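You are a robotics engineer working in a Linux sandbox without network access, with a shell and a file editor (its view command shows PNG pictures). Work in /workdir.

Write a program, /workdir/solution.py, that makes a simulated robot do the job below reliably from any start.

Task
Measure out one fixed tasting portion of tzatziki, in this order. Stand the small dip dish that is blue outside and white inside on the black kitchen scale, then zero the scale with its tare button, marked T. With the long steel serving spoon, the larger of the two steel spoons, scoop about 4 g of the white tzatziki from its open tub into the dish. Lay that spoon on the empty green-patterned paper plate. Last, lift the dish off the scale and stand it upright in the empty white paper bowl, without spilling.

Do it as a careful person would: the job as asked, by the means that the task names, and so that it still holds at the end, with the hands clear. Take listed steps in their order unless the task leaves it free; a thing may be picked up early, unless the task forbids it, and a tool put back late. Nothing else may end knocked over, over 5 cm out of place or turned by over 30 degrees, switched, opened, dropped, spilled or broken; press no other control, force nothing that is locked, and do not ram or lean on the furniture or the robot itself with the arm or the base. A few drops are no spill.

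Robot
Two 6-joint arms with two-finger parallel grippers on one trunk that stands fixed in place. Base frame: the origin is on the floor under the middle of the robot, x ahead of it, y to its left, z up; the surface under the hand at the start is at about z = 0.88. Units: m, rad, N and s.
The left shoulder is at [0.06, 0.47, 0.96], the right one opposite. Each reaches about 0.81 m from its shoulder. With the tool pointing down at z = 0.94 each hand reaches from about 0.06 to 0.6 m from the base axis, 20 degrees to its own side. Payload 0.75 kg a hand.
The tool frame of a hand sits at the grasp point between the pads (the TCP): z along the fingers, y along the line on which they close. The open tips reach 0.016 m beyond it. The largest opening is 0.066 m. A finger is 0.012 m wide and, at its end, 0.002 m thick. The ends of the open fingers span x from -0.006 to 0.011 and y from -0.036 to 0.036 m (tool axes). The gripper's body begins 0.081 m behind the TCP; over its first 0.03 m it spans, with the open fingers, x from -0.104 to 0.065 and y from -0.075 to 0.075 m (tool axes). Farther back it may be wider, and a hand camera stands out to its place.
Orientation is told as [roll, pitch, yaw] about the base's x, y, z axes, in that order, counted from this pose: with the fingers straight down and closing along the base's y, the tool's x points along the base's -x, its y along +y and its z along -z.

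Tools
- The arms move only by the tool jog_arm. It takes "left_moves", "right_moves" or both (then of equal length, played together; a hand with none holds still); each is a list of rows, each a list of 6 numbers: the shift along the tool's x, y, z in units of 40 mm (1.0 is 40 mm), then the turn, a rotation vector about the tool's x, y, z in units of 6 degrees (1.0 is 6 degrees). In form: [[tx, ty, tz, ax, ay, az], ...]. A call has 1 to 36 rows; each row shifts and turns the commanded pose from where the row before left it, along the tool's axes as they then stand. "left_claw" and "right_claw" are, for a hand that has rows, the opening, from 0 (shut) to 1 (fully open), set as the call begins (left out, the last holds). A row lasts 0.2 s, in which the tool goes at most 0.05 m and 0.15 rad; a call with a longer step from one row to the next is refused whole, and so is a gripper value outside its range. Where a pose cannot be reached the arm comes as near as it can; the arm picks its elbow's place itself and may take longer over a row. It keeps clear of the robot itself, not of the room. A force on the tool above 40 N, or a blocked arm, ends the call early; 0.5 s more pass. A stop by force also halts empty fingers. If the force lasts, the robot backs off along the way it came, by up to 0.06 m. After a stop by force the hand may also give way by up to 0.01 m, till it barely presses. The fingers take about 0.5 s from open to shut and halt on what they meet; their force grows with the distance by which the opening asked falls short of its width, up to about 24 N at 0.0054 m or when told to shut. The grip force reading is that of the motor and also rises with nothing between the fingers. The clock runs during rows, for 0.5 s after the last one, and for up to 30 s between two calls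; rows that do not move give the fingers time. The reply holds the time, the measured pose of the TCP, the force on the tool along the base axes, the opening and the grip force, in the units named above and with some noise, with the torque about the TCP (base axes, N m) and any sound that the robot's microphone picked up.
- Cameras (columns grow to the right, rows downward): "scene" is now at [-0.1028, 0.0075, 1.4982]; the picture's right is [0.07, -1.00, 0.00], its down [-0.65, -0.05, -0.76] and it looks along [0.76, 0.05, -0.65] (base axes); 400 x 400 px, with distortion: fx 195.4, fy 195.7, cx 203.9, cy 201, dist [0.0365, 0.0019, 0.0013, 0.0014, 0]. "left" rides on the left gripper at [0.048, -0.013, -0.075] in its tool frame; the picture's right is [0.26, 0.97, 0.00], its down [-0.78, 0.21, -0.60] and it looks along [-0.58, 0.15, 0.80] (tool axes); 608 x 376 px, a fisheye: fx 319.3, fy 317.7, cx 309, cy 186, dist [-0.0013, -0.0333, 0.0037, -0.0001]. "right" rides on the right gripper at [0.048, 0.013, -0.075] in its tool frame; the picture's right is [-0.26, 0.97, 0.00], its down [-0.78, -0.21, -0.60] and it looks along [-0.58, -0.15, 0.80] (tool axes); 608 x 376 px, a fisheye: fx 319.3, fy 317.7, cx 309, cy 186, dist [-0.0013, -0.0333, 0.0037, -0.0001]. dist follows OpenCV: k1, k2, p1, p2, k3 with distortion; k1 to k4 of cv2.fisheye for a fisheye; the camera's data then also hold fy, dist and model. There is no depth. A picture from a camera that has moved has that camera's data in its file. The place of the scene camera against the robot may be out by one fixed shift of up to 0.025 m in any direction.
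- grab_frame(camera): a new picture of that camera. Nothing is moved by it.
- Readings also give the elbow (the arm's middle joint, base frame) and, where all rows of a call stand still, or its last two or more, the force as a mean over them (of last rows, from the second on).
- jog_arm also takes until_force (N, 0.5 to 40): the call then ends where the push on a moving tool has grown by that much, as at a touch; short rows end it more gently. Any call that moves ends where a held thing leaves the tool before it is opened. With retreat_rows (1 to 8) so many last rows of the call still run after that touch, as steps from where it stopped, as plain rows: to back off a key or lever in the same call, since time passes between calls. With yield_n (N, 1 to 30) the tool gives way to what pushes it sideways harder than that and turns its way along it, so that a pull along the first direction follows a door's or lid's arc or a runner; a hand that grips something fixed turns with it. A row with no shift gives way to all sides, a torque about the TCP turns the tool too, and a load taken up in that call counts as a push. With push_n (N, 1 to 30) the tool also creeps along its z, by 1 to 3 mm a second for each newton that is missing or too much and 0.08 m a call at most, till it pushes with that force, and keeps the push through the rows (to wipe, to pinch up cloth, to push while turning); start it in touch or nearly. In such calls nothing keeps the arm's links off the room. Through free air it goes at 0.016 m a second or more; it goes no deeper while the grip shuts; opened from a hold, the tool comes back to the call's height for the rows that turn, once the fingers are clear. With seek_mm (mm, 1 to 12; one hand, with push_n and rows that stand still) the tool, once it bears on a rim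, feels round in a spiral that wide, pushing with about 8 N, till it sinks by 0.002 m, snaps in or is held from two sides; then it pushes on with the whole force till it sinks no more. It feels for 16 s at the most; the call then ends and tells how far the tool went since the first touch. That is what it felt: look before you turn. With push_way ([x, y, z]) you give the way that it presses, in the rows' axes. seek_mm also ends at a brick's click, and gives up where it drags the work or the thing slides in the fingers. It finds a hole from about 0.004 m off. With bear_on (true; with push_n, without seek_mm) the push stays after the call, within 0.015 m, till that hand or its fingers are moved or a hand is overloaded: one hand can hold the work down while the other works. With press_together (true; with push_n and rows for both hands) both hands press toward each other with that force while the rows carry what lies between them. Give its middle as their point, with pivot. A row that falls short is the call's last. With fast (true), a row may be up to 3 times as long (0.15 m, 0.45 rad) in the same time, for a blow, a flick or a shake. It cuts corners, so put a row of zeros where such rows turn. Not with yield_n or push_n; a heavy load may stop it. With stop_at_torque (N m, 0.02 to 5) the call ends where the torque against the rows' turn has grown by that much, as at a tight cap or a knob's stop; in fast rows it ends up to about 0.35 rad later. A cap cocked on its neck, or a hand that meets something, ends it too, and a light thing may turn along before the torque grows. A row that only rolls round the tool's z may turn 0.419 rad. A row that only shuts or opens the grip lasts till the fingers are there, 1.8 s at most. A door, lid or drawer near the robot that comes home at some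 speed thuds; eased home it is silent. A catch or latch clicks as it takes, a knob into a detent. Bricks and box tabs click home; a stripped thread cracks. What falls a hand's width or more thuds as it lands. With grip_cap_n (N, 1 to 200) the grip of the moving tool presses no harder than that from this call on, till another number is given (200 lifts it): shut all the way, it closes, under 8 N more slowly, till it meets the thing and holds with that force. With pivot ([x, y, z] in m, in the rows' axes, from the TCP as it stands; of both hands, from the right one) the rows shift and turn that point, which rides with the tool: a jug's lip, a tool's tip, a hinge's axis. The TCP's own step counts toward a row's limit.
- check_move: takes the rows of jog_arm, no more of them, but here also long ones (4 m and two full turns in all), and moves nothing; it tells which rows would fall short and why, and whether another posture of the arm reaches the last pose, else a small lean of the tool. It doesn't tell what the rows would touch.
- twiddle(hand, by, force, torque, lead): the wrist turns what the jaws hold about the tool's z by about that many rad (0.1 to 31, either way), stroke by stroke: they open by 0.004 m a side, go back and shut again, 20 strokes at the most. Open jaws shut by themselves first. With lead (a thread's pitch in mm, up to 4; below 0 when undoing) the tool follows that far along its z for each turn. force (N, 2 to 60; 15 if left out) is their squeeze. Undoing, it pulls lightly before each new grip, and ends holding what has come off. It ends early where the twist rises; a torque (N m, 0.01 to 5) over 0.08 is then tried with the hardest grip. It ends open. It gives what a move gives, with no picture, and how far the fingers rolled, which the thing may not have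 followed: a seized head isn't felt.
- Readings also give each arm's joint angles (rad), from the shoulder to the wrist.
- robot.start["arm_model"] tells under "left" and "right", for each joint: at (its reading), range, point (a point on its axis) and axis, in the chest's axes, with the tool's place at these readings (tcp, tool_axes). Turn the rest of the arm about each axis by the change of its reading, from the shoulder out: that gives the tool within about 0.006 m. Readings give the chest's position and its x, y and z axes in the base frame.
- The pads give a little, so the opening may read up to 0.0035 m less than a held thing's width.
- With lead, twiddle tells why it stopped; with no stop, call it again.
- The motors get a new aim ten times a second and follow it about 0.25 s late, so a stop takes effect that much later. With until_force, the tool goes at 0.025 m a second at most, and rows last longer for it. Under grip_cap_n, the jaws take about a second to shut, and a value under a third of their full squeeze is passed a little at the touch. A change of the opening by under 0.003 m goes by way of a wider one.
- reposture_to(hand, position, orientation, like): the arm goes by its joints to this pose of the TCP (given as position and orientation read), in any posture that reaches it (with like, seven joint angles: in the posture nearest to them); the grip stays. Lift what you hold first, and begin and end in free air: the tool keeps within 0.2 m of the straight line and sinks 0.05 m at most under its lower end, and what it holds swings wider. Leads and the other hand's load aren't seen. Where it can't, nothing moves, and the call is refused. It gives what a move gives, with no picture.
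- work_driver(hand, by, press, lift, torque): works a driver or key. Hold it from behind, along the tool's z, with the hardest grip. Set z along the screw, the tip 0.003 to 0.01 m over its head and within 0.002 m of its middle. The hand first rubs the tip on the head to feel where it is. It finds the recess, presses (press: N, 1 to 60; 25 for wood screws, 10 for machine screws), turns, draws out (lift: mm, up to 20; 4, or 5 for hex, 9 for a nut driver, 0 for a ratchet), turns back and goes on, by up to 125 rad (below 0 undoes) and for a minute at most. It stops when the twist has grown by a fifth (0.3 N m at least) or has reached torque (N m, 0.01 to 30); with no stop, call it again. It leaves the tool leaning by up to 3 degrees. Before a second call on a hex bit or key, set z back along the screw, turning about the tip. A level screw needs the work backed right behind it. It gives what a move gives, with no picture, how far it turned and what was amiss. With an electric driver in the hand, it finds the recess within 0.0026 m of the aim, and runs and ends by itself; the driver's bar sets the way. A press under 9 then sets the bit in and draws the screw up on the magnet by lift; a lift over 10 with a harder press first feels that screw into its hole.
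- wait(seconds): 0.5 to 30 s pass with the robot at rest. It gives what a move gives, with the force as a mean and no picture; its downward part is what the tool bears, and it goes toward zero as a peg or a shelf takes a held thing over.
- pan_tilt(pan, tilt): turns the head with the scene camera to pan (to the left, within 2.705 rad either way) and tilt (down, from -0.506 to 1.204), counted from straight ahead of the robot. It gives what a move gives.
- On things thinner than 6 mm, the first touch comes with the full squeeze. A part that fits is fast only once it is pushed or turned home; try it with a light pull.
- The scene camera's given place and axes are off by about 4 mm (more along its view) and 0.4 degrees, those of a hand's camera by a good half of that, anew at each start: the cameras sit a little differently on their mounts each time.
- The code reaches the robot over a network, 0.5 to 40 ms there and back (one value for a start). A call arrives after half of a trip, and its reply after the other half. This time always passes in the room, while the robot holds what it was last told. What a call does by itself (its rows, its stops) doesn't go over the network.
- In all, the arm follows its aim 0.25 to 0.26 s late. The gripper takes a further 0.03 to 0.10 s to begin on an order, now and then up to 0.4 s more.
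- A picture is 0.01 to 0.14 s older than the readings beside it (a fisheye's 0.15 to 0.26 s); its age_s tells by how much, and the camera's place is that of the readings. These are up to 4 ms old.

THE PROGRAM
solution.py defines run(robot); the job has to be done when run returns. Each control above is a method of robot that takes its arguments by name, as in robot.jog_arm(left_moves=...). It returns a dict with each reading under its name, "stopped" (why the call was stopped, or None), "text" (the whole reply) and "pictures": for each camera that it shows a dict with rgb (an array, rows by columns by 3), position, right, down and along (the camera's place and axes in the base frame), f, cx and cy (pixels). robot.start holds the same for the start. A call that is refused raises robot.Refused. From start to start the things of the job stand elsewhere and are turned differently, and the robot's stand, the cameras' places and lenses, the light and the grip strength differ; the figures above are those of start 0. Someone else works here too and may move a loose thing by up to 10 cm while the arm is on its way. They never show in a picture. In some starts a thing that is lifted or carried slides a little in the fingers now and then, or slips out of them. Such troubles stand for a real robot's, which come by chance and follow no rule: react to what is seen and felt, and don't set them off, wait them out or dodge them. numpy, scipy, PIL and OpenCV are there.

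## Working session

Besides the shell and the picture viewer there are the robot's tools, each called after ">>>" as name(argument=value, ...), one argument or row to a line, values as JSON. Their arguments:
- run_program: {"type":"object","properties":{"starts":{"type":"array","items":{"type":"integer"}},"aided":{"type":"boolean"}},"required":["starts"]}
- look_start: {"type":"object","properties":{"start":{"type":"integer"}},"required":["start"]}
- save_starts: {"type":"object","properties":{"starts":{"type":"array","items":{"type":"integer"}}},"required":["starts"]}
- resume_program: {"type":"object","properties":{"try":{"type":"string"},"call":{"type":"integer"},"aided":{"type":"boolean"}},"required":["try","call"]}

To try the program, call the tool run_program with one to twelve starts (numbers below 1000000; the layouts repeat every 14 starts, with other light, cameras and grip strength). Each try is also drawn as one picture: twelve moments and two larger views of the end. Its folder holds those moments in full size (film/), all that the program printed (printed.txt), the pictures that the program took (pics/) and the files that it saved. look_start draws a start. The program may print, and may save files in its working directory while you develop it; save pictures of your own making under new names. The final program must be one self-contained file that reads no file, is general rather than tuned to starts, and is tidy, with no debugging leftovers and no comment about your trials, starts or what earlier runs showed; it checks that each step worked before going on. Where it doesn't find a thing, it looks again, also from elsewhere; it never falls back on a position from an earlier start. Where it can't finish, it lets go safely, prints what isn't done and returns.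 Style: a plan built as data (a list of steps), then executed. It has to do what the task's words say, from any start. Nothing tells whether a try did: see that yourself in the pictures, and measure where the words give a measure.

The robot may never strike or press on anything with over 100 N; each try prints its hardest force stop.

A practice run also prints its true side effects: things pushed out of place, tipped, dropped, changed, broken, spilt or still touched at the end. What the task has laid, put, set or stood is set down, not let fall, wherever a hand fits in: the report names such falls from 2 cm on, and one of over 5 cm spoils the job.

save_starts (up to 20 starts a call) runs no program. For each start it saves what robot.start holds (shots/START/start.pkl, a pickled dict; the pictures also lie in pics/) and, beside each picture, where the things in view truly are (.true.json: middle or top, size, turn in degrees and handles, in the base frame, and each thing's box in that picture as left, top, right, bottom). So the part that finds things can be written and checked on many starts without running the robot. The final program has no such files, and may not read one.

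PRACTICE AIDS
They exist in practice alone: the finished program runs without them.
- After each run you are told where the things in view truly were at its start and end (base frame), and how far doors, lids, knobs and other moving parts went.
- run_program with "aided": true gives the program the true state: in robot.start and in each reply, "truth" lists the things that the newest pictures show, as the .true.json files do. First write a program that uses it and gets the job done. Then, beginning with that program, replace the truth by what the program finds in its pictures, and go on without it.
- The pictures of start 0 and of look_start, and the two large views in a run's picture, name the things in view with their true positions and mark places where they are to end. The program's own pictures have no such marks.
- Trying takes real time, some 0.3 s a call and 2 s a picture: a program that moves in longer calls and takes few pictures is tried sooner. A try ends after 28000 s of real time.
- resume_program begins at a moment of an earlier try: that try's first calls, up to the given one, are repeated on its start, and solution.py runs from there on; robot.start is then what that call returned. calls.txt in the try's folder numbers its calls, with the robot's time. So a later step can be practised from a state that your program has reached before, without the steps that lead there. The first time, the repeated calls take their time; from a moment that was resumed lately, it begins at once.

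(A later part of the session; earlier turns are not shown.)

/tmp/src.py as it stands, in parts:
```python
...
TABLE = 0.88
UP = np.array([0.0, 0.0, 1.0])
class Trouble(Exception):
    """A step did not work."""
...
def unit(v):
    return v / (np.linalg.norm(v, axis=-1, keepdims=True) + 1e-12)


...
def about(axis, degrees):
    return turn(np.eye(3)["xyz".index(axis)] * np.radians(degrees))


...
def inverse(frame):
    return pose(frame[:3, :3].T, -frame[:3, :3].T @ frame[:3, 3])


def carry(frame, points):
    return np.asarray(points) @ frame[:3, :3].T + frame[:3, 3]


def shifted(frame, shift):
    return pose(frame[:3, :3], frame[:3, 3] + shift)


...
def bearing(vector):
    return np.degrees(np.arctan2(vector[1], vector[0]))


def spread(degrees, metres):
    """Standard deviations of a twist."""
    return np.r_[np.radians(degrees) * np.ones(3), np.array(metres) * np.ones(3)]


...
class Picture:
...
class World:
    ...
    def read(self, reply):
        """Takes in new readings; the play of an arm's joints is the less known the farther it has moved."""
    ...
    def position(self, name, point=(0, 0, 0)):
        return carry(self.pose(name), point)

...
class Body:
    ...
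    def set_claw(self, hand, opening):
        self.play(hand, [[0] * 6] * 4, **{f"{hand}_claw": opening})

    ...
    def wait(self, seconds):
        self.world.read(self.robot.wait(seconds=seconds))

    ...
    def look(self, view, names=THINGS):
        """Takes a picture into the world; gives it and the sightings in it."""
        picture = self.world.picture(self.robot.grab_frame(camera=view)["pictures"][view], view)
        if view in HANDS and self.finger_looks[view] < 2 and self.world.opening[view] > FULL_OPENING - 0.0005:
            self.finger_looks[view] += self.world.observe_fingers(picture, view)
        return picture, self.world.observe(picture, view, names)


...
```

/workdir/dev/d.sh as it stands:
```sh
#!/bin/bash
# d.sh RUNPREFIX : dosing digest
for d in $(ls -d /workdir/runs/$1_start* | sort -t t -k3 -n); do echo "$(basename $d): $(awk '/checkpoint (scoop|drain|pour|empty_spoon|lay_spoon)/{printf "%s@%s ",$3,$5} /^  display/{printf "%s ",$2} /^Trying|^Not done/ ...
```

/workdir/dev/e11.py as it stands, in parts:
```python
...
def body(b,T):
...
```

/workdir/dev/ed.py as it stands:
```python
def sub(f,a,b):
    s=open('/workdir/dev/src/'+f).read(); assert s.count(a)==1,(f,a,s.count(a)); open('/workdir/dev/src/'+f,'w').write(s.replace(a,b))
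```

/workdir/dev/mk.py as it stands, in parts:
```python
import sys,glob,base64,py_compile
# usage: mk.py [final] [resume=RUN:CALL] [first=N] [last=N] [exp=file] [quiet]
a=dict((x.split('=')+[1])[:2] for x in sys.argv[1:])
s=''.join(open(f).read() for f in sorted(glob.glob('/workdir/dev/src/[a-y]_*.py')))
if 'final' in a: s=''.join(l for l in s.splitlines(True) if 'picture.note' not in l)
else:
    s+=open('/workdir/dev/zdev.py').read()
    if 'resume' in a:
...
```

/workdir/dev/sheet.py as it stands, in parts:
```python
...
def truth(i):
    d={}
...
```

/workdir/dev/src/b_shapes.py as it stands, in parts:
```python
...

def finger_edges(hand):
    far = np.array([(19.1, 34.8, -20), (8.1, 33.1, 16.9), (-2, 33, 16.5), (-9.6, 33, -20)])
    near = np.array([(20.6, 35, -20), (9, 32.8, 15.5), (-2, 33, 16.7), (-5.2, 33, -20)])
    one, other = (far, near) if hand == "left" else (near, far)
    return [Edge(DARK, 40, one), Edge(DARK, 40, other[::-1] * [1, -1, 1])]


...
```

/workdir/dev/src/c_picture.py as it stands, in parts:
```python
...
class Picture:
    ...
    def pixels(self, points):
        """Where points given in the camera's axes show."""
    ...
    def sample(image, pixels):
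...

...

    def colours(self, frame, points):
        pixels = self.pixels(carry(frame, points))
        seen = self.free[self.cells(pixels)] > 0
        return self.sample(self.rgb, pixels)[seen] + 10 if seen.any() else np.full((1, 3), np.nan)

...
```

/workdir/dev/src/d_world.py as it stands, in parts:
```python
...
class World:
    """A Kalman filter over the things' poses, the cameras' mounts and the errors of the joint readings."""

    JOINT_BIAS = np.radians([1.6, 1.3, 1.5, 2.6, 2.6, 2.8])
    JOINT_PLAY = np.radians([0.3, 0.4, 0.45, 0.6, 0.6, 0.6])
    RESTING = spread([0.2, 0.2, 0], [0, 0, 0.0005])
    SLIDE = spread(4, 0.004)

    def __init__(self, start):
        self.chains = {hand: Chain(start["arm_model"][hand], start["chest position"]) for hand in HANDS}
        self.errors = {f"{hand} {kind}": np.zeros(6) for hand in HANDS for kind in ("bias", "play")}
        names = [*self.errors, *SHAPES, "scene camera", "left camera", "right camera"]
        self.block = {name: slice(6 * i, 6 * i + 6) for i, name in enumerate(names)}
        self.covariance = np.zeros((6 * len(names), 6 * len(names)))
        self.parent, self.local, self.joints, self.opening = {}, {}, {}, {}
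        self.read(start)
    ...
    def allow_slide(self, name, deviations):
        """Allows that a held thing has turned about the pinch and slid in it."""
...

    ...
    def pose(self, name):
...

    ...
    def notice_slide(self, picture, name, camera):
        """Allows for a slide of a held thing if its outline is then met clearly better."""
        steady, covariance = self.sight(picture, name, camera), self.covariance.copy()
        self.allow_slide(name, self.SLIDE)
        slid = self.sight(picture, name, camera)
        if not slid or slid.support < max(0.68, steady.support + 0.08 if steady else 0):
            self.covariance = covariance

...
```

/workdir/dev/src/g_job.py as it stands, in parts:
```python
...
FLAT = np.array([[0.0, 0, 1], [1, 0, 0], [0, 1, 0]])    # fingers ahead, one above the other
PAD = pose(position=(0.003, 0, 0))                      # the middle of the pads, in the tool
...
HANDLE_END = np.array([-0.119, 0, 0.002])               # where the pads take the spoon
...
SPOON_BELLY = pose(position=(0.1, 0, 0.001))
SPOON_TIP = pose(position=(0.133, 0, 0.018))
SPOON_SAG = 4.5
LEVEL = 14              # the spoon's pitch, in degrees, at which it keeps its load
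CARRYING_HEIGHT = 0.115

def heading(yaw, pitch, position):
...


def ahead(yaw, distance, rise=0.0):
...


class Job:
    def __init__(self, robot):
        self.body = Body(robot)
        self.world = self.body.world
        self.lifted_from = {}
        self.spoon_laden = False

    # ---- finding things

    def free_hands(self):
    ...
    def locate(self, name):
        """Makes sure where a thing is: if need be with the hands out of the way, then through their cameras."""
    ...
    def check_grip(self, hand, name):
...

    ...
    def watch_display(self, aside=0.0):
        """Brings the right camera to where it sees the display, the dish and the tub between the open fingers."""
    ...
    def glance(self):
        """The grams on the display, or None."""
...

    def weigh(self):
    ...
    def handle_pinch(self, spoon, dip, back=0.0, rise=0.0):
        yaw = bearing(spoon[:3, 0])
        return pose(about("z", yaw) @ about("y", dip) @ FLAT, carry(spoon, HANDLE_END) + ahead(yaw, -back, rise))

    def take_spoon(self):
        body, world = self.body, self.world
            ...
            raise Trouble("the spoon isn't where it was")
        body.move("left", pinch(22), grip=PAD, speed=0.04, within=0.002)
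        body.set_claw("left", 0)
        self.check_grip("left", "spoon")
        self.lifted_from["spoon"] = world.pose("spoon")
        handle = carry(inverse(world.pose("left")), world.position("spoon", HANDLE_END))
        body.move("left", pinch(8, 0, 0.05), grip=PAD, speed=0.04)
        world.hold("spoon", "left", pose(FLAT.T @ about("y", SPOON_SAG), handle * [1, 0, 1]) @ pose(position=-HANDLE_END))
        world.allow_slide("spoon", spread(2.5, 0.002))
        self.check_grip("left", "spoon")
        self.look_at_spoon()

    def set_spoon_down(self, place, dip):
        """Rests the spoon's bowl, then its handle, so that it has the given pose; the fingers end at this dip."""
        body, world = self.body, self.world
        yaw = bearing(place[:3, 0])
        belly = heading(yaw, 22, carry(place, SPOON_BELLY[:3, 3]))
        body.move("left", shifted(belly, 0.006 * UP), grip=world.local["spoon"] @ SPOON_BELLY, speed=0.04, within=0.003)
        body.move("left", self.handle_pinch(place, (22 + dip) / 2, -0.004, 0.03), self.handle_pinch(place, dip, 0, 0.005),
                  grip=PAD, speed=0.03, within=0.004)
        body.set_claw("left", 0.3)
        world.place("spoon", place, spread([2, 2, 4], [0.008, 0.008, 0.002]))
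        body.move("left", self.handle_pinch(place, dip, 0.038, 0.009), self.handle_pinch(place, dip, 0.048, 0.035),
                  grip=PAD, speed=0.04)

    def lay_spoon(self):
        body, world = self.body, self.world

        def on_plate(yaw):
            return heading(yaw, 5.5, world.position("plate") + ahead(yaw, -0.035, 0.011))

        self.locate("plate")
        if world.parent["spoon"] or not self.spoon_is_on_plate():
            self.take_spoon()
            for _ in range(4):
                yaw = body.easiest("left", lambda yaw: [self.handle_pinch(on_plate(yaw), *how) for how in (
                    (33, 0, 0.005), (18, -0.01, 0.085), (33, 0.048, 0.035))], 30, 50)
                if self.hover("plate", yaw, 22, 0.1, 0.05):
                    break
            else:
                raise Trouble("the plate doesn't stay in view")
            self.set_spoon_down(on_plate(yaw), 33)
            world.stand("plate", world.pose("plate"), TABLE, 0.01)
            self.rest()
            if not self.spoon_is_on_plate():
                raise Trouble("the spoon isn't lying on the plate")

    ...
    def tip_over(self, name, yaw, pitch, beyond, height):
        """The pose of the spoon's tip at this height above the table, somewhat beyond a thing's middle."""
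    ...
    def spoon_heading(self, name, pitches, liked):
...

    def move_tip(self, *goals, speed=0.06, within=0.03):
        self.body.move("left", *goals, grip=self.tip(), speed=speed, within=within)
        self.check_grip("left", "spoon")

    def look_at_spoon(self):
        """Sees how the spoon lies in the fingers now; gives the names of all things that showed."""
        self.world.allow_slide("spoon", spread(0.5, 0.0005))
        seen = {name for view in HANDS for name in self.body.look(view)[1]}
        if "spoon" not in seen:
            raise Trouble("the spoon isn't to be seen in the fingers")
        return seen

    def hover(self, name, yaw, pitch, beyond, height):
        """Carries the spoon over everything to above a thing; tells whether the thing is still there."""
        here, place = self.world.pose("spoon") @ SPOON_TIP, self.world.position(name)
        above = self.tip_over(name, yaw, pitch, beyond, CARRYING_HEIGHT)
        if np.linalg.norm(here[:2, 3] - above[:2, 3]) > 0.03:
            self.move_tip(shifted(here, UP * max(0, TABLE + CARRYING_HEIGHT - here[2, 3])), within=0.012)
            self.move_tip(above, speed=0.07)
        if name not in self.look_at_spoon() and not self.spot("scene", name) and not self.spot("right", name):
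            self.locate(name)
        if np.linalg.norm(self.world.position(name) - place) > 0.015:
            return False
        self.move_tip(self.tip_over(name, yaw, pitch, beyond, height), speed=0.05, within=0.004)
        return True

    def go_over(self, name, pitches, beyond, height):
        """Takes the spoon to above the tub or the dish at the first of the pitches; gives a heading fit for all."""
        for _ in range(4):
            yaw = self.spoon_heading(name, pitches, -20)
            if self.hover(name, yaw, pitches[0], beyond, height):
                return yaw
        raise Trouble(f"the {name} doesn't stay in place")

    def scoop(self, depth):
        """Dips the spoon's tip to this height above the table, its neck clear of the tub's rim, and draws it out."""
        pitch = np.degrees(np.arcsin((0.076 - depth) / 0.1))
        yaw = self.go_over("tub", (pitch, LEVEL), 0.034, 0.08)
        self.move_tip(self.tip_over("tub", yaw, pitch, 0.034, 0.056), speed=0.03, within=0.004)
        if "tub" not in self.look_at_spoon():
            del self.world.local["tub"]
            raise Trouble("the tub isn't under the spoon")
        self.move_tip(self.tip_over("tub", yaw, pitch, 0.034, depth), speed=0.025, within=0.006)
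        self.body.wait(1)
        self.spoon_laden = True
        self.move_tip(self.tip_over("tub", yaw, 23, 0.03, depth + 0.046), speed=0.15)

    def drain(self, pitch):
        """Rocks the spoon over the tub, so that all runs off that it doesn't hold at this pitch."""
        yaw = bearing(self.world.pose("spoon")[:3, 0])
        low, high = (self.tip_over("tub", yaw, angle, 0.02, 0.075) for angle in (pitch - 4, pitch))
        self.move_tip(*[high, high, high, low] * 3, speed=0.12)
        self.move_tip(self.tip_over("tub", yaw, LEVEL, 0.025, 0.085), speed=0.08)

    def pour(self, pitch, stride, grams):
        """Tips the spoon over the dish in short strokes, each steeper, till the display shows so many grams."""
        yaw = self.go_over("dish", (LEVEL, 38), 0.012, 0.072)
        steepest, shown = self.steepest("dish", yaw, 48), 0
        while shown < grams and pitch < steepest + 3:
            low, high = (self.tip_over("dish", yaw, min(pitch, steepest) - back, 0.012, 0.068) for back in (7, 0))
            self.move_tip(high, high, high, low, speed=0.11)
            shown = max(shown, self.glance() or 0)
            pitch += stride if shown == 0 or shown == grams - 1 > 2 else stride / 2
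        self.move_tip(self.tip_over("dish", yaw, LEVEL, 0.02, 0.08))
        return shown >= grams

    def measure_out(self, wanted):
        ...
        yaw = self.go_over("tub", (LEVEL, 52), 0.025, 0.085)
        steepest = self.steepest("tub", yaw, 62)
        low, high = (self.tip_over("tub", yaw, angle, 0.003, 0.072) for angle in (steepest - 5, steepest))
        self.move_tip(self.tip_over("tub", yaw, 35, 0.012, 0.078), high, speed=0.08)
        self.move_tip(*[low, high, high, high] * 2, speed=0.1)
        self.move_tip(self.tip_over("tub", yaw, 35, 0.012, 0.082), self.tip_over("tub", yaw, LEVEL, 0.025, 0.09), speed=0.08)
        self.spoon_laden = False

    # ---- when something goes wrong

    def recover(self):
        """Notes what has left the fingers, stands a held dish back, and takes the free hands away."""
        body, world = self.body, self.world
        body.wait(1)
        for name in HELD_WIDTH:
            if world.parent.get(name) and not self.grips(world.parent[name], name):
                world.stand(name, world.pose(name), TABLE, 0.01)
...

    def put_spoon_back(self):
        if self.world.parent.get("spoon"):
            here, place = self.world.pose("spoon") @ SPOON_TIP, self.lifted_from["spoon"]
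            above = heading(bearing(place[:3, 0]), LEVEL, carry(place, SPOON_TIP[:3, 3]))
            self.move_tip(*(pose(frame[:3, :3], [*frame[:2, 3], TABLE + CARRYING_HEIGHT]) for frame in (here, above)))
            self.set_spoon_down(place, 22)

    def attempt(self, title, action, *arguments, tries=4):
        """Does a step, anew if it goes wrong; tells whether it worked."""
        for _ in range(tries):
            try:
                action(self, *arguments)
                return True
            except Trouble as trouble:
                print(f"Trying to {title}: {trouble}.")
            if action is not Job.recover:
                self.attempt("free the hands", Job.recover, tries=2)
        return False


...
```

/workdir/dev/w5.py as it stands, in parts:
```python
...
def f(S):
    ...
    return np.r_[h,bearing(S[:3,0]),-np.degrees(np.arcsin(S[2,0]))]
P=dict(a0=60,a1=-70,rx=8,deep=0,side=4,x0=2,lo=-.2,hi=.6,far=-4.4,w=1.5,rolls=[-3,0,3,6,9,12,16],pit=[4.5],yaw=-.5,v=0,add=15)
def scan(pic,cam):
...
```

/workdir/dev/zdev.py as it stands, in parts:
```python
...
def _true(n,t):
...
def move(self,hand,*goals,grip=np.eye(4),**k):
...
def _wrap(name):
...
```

```bash
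cd /workdir/dev; sed -i 's/P=dict(a0=60,a1=-70,rx=8,deep=0,/P=dict(a0=60,a1=-70,rx=9,deep=0,/; s/rolls=\[-3,0,3,6,9,12,16\]/rolls=[4]/' w5.py; python3 w5.py "[dict(v=1),dict(rolls=[2]),dict(rolls=[6]),dict(deep=8),dict(side=3.5),dict(yaw=0),dict(add=30),dict(hi=1)]"; cat > w7.py <<'E'
from w5 import *
for name,ch,seq in D:
    if name in('049_start5','049_start6','050_start5','050_start6','052_start2') or name>'048': continue
    out=[]
    for s in seq:
        cam=pickle.loads(s['state'])['local']['left camera']; e,sc,ot,px=scan(Picture(s['data']),cam); t=f(s['true'])
        out.append('%.0f/%.1f(%.0f %.0f)'%(t[1],e[0],sc*100,ot*100))
    print(name[1:3]+'s'+name.split('start')[1],*out)
E
python3 w7.py
```

```text
39s4 12 yaw-0/10.0 r4 p4 z-1.4(25 9) | 39s5 7 yaw-1/1.5 r4 p4 z0.6(39 9) | 39s5 12 yaw-3/10.0 r4 p4 z0.2(38 23) | 39s10 7 yaw-2/2.5 r4 p4 z0.0(47 12) | 39s10 7 yaw-2/2.5 r4 p4 z0.0(49 12) | 39s10 8 yaw-2/4.5 r4 p4 z0.2(41 15) | 39s10 8 yaw-3/5.5 r4 p4 z0.2(40 13) | 39s10 9 yaw-4/7.0 r4 p4 z0.2(40 13) | 39s10 11 yaw-4/7.0 r4 p4 z0.2(46 10) | 39s10 12 yaw-6/8.5 r4 p4 z0.4(35 22) | 47s8 14 yaw-2/10.0 r4 p4 z0.6(42 15) | 47s8 15 yaw-2/10.0 r4 p4 z0.6(43 16) | 47s8 16 yaw-1/10.5 r4 p4 z0.6(38 20) | 47s9 7 yaw-2/5.5 r4 p4 z0.8(43 11) | 47s9 9 yaw-2/5.5 r4 p4 z0.8(43 10) | 47s9 12 yaw-3/9.5 r4 p4 z0.8(28 22) | 47s12 8 yaw-4/4.5 r4 p4 z0.8(47 13) | 47s12 13 yaw-9/11.5 r4 p4 z0.6(44 14) | 47s12 15 yaw-8/11.5 r4 p4 z-0.4(31 13) | 47s12 22 yaw-13/25.5 r4 p4 z2.4(8 6) | 47s13 9 yaw-1/1.5 r4 p4 z0.2(39 15) | 47s13 12 yaw-5/5.0 r4 p4 z1.2(54 12) | 47s13 12 yaw-5/5.0 r4 p4 z1.4(43 11) | 47s13 13 yaw-7/5.5 r4 p4 z1.4(47 11) | 47s13 18 yaw-10/10.5 r4 p4 z1.2(43 12) | 47s13 17 yaw-9/10.5 r4 p4 z1.0(46 11) | 47s14 17 yaw-1/10.0 r4 p4 z0.8(42 17) | 47s14 15 yaw-1/10.0 r4 p4 z0.8(39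 17) | 47s15 7 yaw-2/3.0 r4 p4 z0.6(32 19) | 47s18 8 yaw-1/7.5 r4 p4 z-1.2(44 13) | 47s18 10 yaw-3/8.5 r4 p4 z-1.2(33 12) | 47s18 9 yaw-2/8.5 r4 p4 z-1.2(40 12) | 51s13 9 yaw-0/0.0 r4 p4 z0.8(34 12) | 51s13 7 yaw0/-0.5 r4 p4 z1.8(41 8) | {'v': 1} bad 1 of 69 margin big 0.63 low 0.30 small 0.63 score big 0.40
{'rolls': [2]} bad 2 of 69 margin big 0.64 low 0.23 small 0.64 score big 0.41
{'rolls': [6]} bad 2 of 69 margin big 0.60 low 0.31 small 0.61 score big 0.35
{'deep': 8} bad 3 of 69 margin big 0.69 low 0.22 small 0.58 score big 0.27
{'side': 3.5} bad 2 of 69 margin big 0.67 low 0.31 small 0.63 score big 0.38
{'yaw': 0} bad 1 of 69 margin big 0.61 low 0.27 small 0.62 score big 0.40
{'add': 30} bad 2 of 69 margin big 0.64 low 0.28 small 0.64 score big 0.37
{'hi': 1} bad 2 of 69 margin big 0.63 low 0.27 small 0.61 score big 0.54
39s4 4/3.0(39 17) 5/3.0(38 13) 4/3.0(34 13) 4/2.0(27 10) 5/3.5(41 8) 5/3.5(41 9) 12/10.0(25 9)
39s5 4/1.5(30 13) 3/0.5(21 10) 5/1.5(29 15) 2/2.5(26 20) 5/1.5(37 10) 7/1.5(39 9) 12/10.0(38 23)
39s6 4/1.5(39 10) 3/1.5(39 19) 4/1.5(43 7) 2/2.0(23 13) 3/2.5(36 11) 4/2.0(39 9) 6/3.5(41 30)
39s7 4/0.5(45 11) 3/0.0(40 13) 2/0.5(33 11) 3/0.5(22 14) 4/1.5(28 10) 4/1.0(32 9) 6/2.5(49 29)
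39s10 5/2.0(37 9) 7/2.5(47 12) 7/2.5(49 12) 6/3.0(31 16) 8/4.5(41 15) 8/5.5(40 13) 9/7.0(40 13) 11/7.0(46 10) 12/8.5(35 22)
39s11 3/4.5(36 34) 5/3.5(32 11) 0/3.5(33 16) 3/3.0(30 19) 4/5.0(41 15) 4/4.5(48 18) 4/6.0(39 25)
47s8 4/1.5(45 10) 4/1.5(32 12) 5/1.0(29 13) 4/0.5(28 11) 14/10.0(42 15) 15/10.0(43 16) 16/10.5(38 20)
47s9 2/-1.0(53 22) 2/-1.5(30 9) 2/-1.0(31 7) 1/-0.5(22 10) 7/5.5(43 11) 9/5.5(43 10) 12/9.5(28 22)
47s12 3/0.0(37 12) 3/0.0(40 9) 4/0.0(42 10) 8/4.5(47 13) 13/11.5(44 14) 15/11.5(31 13) 22/25.5(8 6)
47s13 9/1.5(39 15) 12/5.0(54 12) 12/5.0(43 11) 13/5.5(47 11) 18/10.5(43 12) 17/10.5(46 11)
47s14 4/-1.5(40 23) 4/-1.0(35 11) 3/-1.5(34 8) 3/-2.0(13 12) 17/10.0(42 17) 15/10.0(39 17)
47s15 2/1.0(44 14) 1/1.0(43 11) 1/1.0(39 14) 2/1.5(22 14) 2/2.0(33 8) 2/2.5(33 9) 7/3.0(32 19)
47s16 2/-1.0(42 17) 3/-1.0(45 20) 2/-1.0(40 13) 4/-0.5(37 21) 3/-0.5(47 15) 5/-1.5(44 11) 4/-0.5(48 24)
47s17 -2/-1.0(43 12) -3/-1.0(33 13) -4/-2.0(24 9) -3/0.0(32 19) -4/0.5(36 6) -1/0.5(33 8) 6/2.0(37 31)
47s18 6/5.0(51 29) 5/3.0(36 15) 5/5.0(42 11) 8/7.5(44 13) 10/8.5(33 12) 9/8.5(40 12)
```

```bash
cd /workdir/dev; ./d.sh 039; ./d.sh 047; for b in 040 041 042 043 044 045 046; do ./d.sh $b 2>/dev/null | cut -c1-220; done; diff <(sed -n '/def drain/,/def empty_spoon/p' ../runs/047_start12/solution.py) <(sed -n '/def drain/,/def empty_spoon/p' src/g_job.py);  diff <(sed -n '/def drain/,/def empty_spoon/p' ../runs/039_start4/solution.py) <(sed -n '/def drain/,/def empty_spoon/p' src/g_job.py)
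```

```text
039_start4: <Trying to find the things: the left arm can't reach there.> <Trying to find the things: the left arm can't reach there.> 0 0 scoop@84 drain@96 pour@98 0 0 0 2 2 3 4 empty_spoon@126 lay_spoon@133 
039_start5: <Trying to stand the dish on the scale: the dish isn't in the fingers.> 0 0 scoop@78 drain@89 pour@91 0 2 3 5 empty_spoon@113 lay_spoon@119 
039_start6: <Trying to find the things: the left arm fell short.> 0 0 scoop@75 drain@86 pour@88 0 0 0 0 2 4 4 empty_spoon@114 lay_spoon@120 
039_start7: 0 0 scoop@70 drain@82 pour@84 0 0 0 0 0 2 3 4 empty_spoon@112 lay_spoon@118 
039_start10: 0 0 scoop@75 drain@86 pour@88 0 0 0 2 3 3 drain@114 pour@116 3 4 5 empty_spoon@138 lay_spoon@145 
039_start11: 0 0 scoop@66 drain@77 pour@79 0 0 2 2 4 4 empty_spoon@103 lay_spoon@110 
047_start8: 0 scoop@64 drain@76 pour@78 0 0 0 0 0 0 0 0 0 0 0 0 2 0 3 3 3 None 4 5 5 6 6 empty_spoon@137 lay_spoon@143 
047_start9: 0 scoop@64 drain@75 pour@77 0 2 2 2 2 2 2 3 3 3 3 3 4 4 4 4 5 6 8 empty_spoon@128 lay_spoon@134 
047_start12: 0 scoop@61 drain@72 pour@74 0 0 0 0 0 0 0 0 0 0 0 0 0 0 0 3 3 3 3 7 6 empty_spoon@128 lay_spoon@135 <Trying to lay the spoon on the plate: the spoon isn't in the fingers.> lay_spoon@147 <Trying to lay the spoon on the plate: the spoon isn't to be seen.> lay_spoon@164 <Trying to lay the spoon on the plate: the spoon isn't to be seen.> lay_spoon@180 <Trying to lay the spoon on the plate: the spoon isn't to be seen.> <Not done: lay the spoon on the plate; stand the dish in the bowl; take the hands away.> 
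047_start13: 0 scoop@62 drain@73 pour@75 0 0 0 2 2 2 2 0 4 8 6 empty_spoon@110 lay_spoon@116 <Trying to lay the spoon on the plate: the left arm didn't finish its move (stopped in row 13 (left hand): the held thing left the tool; the commanded pose is now the measured one).> lay_spoon@123 <Trying to lay the spoon on the plate: the plate isn't to be seen.> lay_spoon@137 <Trying to lay the spoon on the plate: the plate isn't to be seen.> lay_spoon@150 <Trying to lay the spoon on the plate: the plate isn't to be seen.> <Not done: lay the spoon on the plate; stand the dish in the bowl; take the hands away.> 
047_start14: 0 scoop@100 drain@112 pour@114 0 0 0 0 0 0 0 0 0 0 0 0 0 0 0 0 0 0 0 0 0 0 0 0 0 0 0 0 0 0 2 2 3 4 5 None None 7 7 empty_spoon@207 <Trying to give what is left on the spoon back to the tub: the left arm didn't finish its move (stopped in row 8 (left hand): the held thing left the tool; the commanded pose is now the measured one).> empty_spoon@219 lay_spoon@219 <Trying to lay the spoon on the plate: the left arm can't reach there.> lay_spoon@237 <Trying to lay the spoon on the plate: the left arm can't reach there.> lay_spoon@253 <Trying to lay the spoon on the plate: the left arm can't reach there.> lay_spoon@272 <Trying to lay the spoon on the plate: the left arm can't reach there.> <Not done: lay the spoon on the plate; stand the dish in the bowl; take the hands away.> 
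047_start15: 0 scoop@66 drain@78 pour@80 0 0 2 3 3 4 4 0 4 6 7 empty_spoon@114 lay_spoon@120 
047_start16: 0 scoop@62 drain@74 pour@76 0 0 0 2 2 0 3 0 3 7 None 6 empty_spoon@117 lay_spoon@123 
047_start17: 0 scoop@78 drain@89 pour@91 0 0 0 0 0 0 0 0 0 0 0 0 2 2 2 0 2 3 3 4 4 6 5 empty_spoon@148 lay_spoon@154 
047_start18: 0 scoop@104 drain@117 pour@119 0 0 0 0 2 0 2 2 2 0 2 4 4 4 4 4 4 6 8 empty_spoon@169 lay_spoon@175 <Trying to lay the spoon on the plate: the left arm didn't finish its move (stopped in row 3 (left hand): the held thing left the tool; the commanded pose is now the measured one).> lay_spoon@182 <Trying to lay the spoon on the plate: the spoon isn't where it was.> lay_spoon@198 <Trying to lay the spoon on the plate: the left arm can't reach there.> lay_spoon@223 <Trying to lay the spoon on the plate: the spoon isn't where it was.> <Not done: lay the spoon on the plate; stand the dish in the bowl; take the hands away.> 
040_start4: 
041_start5: 
042_start5: 
043_start5: 
044_start5: 
045_start5: 
046_start5: 
```

```bash
cd /workdir/dev; cp src_old2/b_shapes.py src/b_shapes.py; python3 - <<'E'
from ed import sub
sub('b_shapes.py','''def finger_edges(hand):''','''def handle_rim():
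    """The rounded end of the spoon's handle, in metres."""
    arc = np.radians(np.linspace(60, -70, 16))
    return np.c_[-125.3 - 9 * np.cos(arc), 8 * np.sin(arc), 0 * arc + 2] / 1000


def finger_edges(hand):''')
sub('c_picture.py','''    def colours(self, frame, points):''','''    def gleams(self, curves):
        """For each curve, how much brighter it is than both its sides."""
        at = self.pixels(curves)
        across = 4 * unit(np.gradient(at, axis=1))[..., ::-1] * [1, -1]
        on, *sides = (np.log(self.sample(self.white, at + side * across) + 15) for side in (0, 1, -1))
        return np.clip(on - np.maximum(*sides), -0.2, 0.6).mean(1)

    def colours(self, frame, points):''')
sub('d_world.py','''    SLIDE = spread(4, 0.004)
''','''    SLIDE = {"dish": spread(4, 0.004), "spoon": spread([0.6, 2.5, 2.5], [0.002, 0.0005, 0.001])}
''')
sub('d_world.py','self.allow_slide(name, self.SLIDE)','self.allow_slide(name, self.SLIDE[name])')
sub('g_job.py','''SPOON_SAG = 4.5
''','''SPOON_SAG = 4.5
SURE_HOLD = -0.0065, 0.0055                             # how far aside the handle may lie between the pads
''')
sub('g_job.py','''class Job:
''','''def pinched_spoon(aside):
    """The spoon's pose in the tool when its handle has slid this far aside; it turns as it slides."""
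    turned = FLAT.T @ about("z", -450 * aside) @ about("y", SPOON_SAG) @ about("x", 4)
    return PAD @ pose(turned, (aside, 0, 0)) @ pose(position=-HANDLE_END)


class Job:
''')
sub('g_job.py','''        self.spoon_laden = False

    # ---- finding things''','''        self.spoon_laden = False
        self.handle_aside = 0.0

    # ---- finding things''')
sub('g_job.py','''        return pose(about("z", yaw) @ about("y", dip) @ FLAT, carry(spoon, HANDLE_END) + ahead(yaw, -back, rise))
''','''        return pose(about("z", yaw) @ about("y", dip) @ FLAT,
                    carry(spoon, HANDLE_END) + about("z", yaw) @ [-back, 0.003, rise])
''')
sub('g_job.py','''        world.allow_slide("spoon", spread(2.5, 0.002))
        self.check_grip("left", "spoon")
        self.look_at_spoon()
''','''        world.allow_slide("spoon", spread([1.5, 2, 2.5], [0.002, 0.001, 0.002]))
        self.check_grip("left", "spoon")
        self.handle_aside = self.find_handle(-0.003)
        self.look_at_spoon()
''')
sub('g_job.py','''    def look_at_spoon(self):
        """Sees how the spoon lies in the fingers now; gives the names of all things that showed."""
        self.world.allow_slide("spoon", spread(0.5, 0.0005))
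''','''    def find_handle(self, expected):
        """How far aside the handle lies between the pads, by the gleam on its end."""
        picture, back = self.body.look("left", [])[0], inverse(self.world.local["left camera"])
        asides = np.arange(-0.014, 0.022, 0.0005)
        rims = np.array([carry(pinched_spoon(aside), handle_rim()) for aside in asides])
        gleams = np.max([picture.gleams(carry(back, rims + (0, lift, 0))) for lift in np.arange(-0.002, 0.0025, 0.0002)], 0)
        merits = gleams + 0.06 * (np.abs(asides - expected) < 0.002)
        return asides[np.argmax(merits)] if merits.max() > 0.19 else expected

    def follow_slide(self):
        """Notes how far the spoon has slid in the fingers; tells whether it has."""
        before, aside = self.handle_aside, self.find_handle(self.handle_aside)
        if abs(aside - before) < 0.002:
            return False
        self.world.local["spoon"] = pinched_spoon(aside) @ inverse(pinched_spoon(before)) @ self.world.local["spoon"]
        self.world.allow_slide("spoon", World.SLIDE["spoon"] * np.sqrt(abs(aside - before) / 0.006))
        self.handle_aside = aside
        return True

    def hold_is_sure(self):
        return SURE_HOLD[0] < self.handle_aside < SURE_HOLD[1]

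    def look_at_spoon(self):
        """Sees how the spoon lies in the fingers now; gives the names of all things that showed."""
        self.follow_slide()
        self.world.allow_slide("spoon", World.SLIDE["spoon"] / 4)
''')
E
grep -n "handle_pinch" src/g_job.py
```

```text
307:    def handle_pinch(self, spoon, dip, back=0.0, rise=0.0):
316:            return self.handle_pinch(world.pose("spoon"), *how)
355:        body.move("left", self.handle_pinch(place, (22 + dip) / 2, -0.004, 0.03), self.handle_pinch(place, dip, 0, 0.005),
359:        body.move("left", self.handle_pinch(place, dip, 0.038, 0.009), self.handle_pinch(place, dip, 0.048, 0.035),
372:                yaw = body.easiest("left", lambda yaw: [self.handle_pinch(on_plate(yaw), *how) for how in (
```

```bash
cd /workdir/dev; python3 - <<'E'
from ed import sub
s=open('src/g_job.py').read()
a=s.index('    def set_spoon_down'); b=s.index('    def lay_spoon')
s=s[:a]+'''    def set_spoon_down(self, place, dip):
        """Rests the spoon's bowl, then its handle, so that it has the given pose; the fingers end at this dip."""
        body, world = self.body, self.world
        yaw, end = bearing(place[:3, 0]), world.local["spoon"] @ pose(position=HANDLE_END)

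        def handle(dip, back, rise):
            return heading(yaw, dip + SPOON_SAG, carry(place, HANDLE_END) + ahead(yaw, -back, rise))

        belly = heading(yaw, 22, carry(place, SPOON_BELLY[:3, 3]))
        body.move("left", shifted(belly, 0.006 * UP), grip=world.local["spoon"] @ SPOON_BELLY, speed=0.07, within=0.004)
        body.move("left", handle((22 + dip) / 2, -0.004, 0.03), handle(dip, 0, 0.005), grip=end, speed=0.04, within=0.004)
        body.set_claw("left", 0.3)
        world.place("spoon", place, spread([2, 2, 4], [0.008, 0.008, 0.002]))
        body.move("left", handle(dip, 0.038, 0.009), handle(dip, 0.048, 0.035), grip=end, speed=0.04)

    def put_spoon_back(self):
        if self.world.parent.get("spoon"):
            here, place = self.world.pose("spoon") @ SPOON_TIP, self.lifted_from["spoon"]
            above = heading(bearing(place[:3, 0]), LEVEL, carry(place, SPOON_TIP[:3, 3]))
            self.move_tip(*(pose(frame[:3, :3], [*frame[:2, 3], TABLE + CARRYING_HEIGHT]) for frame in (here, above)))
            self.set_spoon_down(place, 22)

'''+s[b:]
a=s.rindex('    def put_spoon_back'); b=s.index('    def attempt')
s=s[:a]+s[b:]
a=s.index('    def go_over'); b=s.index('    # ---- when something goes wrong')
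s=s[:a]+'''    def go_over(self, name, pitches, beyond, height):
        """Takes the spoon, surely held, over the tub or the dish at the first pitch; gives a heading fit for all."""
        for _ in range(6):
            self.follow_slide()
            if not self.hold_is_sure():
                self.put_spoon_back()
                self.take_spoon()
                self.watch_display()
                continue
            yaw = self.spoon_heading(name, pitches, -20)
            if self.hover(name, yaw, pitches[0], beyond, height) and self.hold_is_sure():
                return yaw
        raise Trouble(f"the spoon doesn't get to the {name}")

    def scoop(self, depth):
        """Dips the spoon's tip to this height above the table, its neck clear of the tub's rim, and draws it out."""
        pitch = np.degrees(np.arcsin((0.076 - depth) / 0.1))
        yaw = self.go_over("tub", (pitch, LEVEL), 0.034, 0.08)
        self.move_tip(self.tip_over("tub", yaw, pitch, 0.034, 0.056), speed=0.03, within=0.004)
        if "tub" not in self.look_at_spoon():
            del self.world.local["tub"]
            raise Trouble("the tub isn't under the spoon")
        self.move_tip(self.tip_over("tub", yaw, pitch, 0.034, depth), speed=0.025, within=0.006)
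        self.body.wait(1)
        self.spoon_laden, self.tipped = True, LEVEL
        self.move_tip(self.tip_over("tub", yaw, 23, 0.03, depth + 0.046), speed=0.15)

    def drain(self, pitch):
        """Rocks the spoon over the tub, so that all runs off that it doesn't hold at this pitch."""
        yaw = bearing(self.world.pose("spoon")[:3, 0])
        low, high = (self.tip_over("tub", yaw, angle, 0.02, 0.075) for angle in (pitch - 4, pitch))
        self.move_tip(*[high, high, high, low] * 3)
        self.move_tip(self.tip_over("tub", yaw, LEVEL, 0.025, 0.085), speed=0.08)
        self.tipped = pitch

    def pour(self, grams):
        """Tips the spoon over the dish in short strokes, each steeper, till the display shows so many grams."""
        yaw = self.go_over("dish", (LEVEL, 38), 0.012, 0.072)
        steepest, shown = self.steepest("dish", yaw, 48), 0
        while shown < grams and self.hold_is_sure() and self.tipped is not None:
            low, high = (self.tip_over("dish", yaw, min(self.tipped, steepest) - back, 0.012, 0.068) for back in (7, 0))
            self.move_tip(high, high, high, low)
            shown = max(shown, self.glance() or 0)
            if shown < grams:
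                self.tipped += 1.5 if shown == 0 or shown == grams - 1 > 2 else 0.75
                if self.tipped > steepest + 3:
                    self.tipped = None
                if self.follow_slide():
                    self.look_at_spoon()
        self.move_tip(self.tip_over("dish", yaw, LEVEL, 0.02, 0.08), speed=0.06)

    def measure_out(self, wanted):
        """Gives the dish nearly all from a full spoon, and the last gram from a nearly empty one."""
        self.take_spoon()
        self.locate("tub")
        self.watch_display()
        depth, grams = 0.029, -1
        for _ in range(10):
            if self.spoon_laden:
                self.go_over("tub", (LEVEL, 35), 0.025, 0.085)
                self.body.wait(1)
            before, grams = grams, self.weigh()
            if grams >= wanted:
                return
            if self.tipped is None:
                depth = max(0.017, depth - 0.004 * (grams == before))
                self.scoop(depth)
            pitch = 24 if grams < wanted - 1 else 32
            if self.tipped < pitch:
                self.drain(pitch)
            self.pour(max(wanted - 1, grams + 1))
        raise Trouble(f"the dish holds less than {wanted} g")

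    def empty_spoon(self):
        if not self.world.parent["spoon"] or not self.spoon_laden:
            return
        yaw = self.go_over("tub", (LEVEL, 52), 0.025, 0.085)
        halfway = self.tip_over("tub", yaw, 35, 0.012, 0.08)
        self.move_tip(halfway, self.tip_over("tub", yaw, self.steepest("tub", yaw, 60), 0.003, 0.072))
        self.body.wait(5)
        self.move_tip(halfway, self.tip_over("tub", yaw, LEVEL, 0.025, 0.09))
        self.spoon_laden, self.tipped = False, None

'''+s[b:]
open('src/g_job.py','w').write(s)
sub('g_job.py','def move_tip(self, *goals, speed=0.06, within=0.03)','def move_tip(self, *goals, speed=0.11, within=0.03)')
sub('g_job.py','''TABLE + CARRYING_HEIGHT - here[2, 3])), within=0.012)
            self.move_tip(above, speed=0.07)''','''TABLE + CARRYING_HEIGHT - here[2, 3])), speed=0.08, within=0.012)
            self.move_tip(above)''')
sub('g_job.py','''        self.handle_aside = 0.0
''','''        self.tipped = None          # how steeply the spoon's load has been tipped; None: nothing more runs off
        self.handle_aside = 0.0
''')
E
cat >> zdev.py <<'E'
_fh=Job.find_handle
def find_handle(job,expected):
    r=_fh(job,expected); w=job.world; b=job.body; t=b.robot.truth.get('serving spoon'); ts=getattr(b,'_ts',None); s=''
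    if t and ts:
        S=pose(FLAT)@inverse(w.pose('left'))@shifted(_true('spoon',t),w.position('scale')-_true('scale',ts)[:3,3]); s='true %.0f yaw %.0f'%(carry(S,HANDLE_END)[1]*1000-3,bearing(S[:3,0]))
    print('  handle %.1f w%.1f'%(r*1000,w.opening['left']*1000),s); return r
Job.find_handle=find_handle
_wrap('put_spoon_back')
E
cat > d.sh <<'E'
#!/bin/bash
# d.sh RUNPREFIX : dosing digest
for d in $(ls -d /workdir/runs/$1_start* | sort -t t -k3 -n); do echo "$(basename $d): $(awk '/checkpoint (scoop|drain|pour|empty_spoon|lay_spoon|put_spoon_back)/{printf "%s@%s ",substr($3,1,5),$5} /^  display/{printf "%s ",$2} /^  handle/{if(h==""||($2-h)>1.9||(h-$2)>1.9){printf "(h%s) ",$2; h=$2}} /^Trying|^Not done|Error/{printf "<%s> ",substr($0,1,130)} /^END/{printf "%ss",$3}' $d/printed.txt)"; done
E
python3 mk.py quiet
```

```text
(no output)
```

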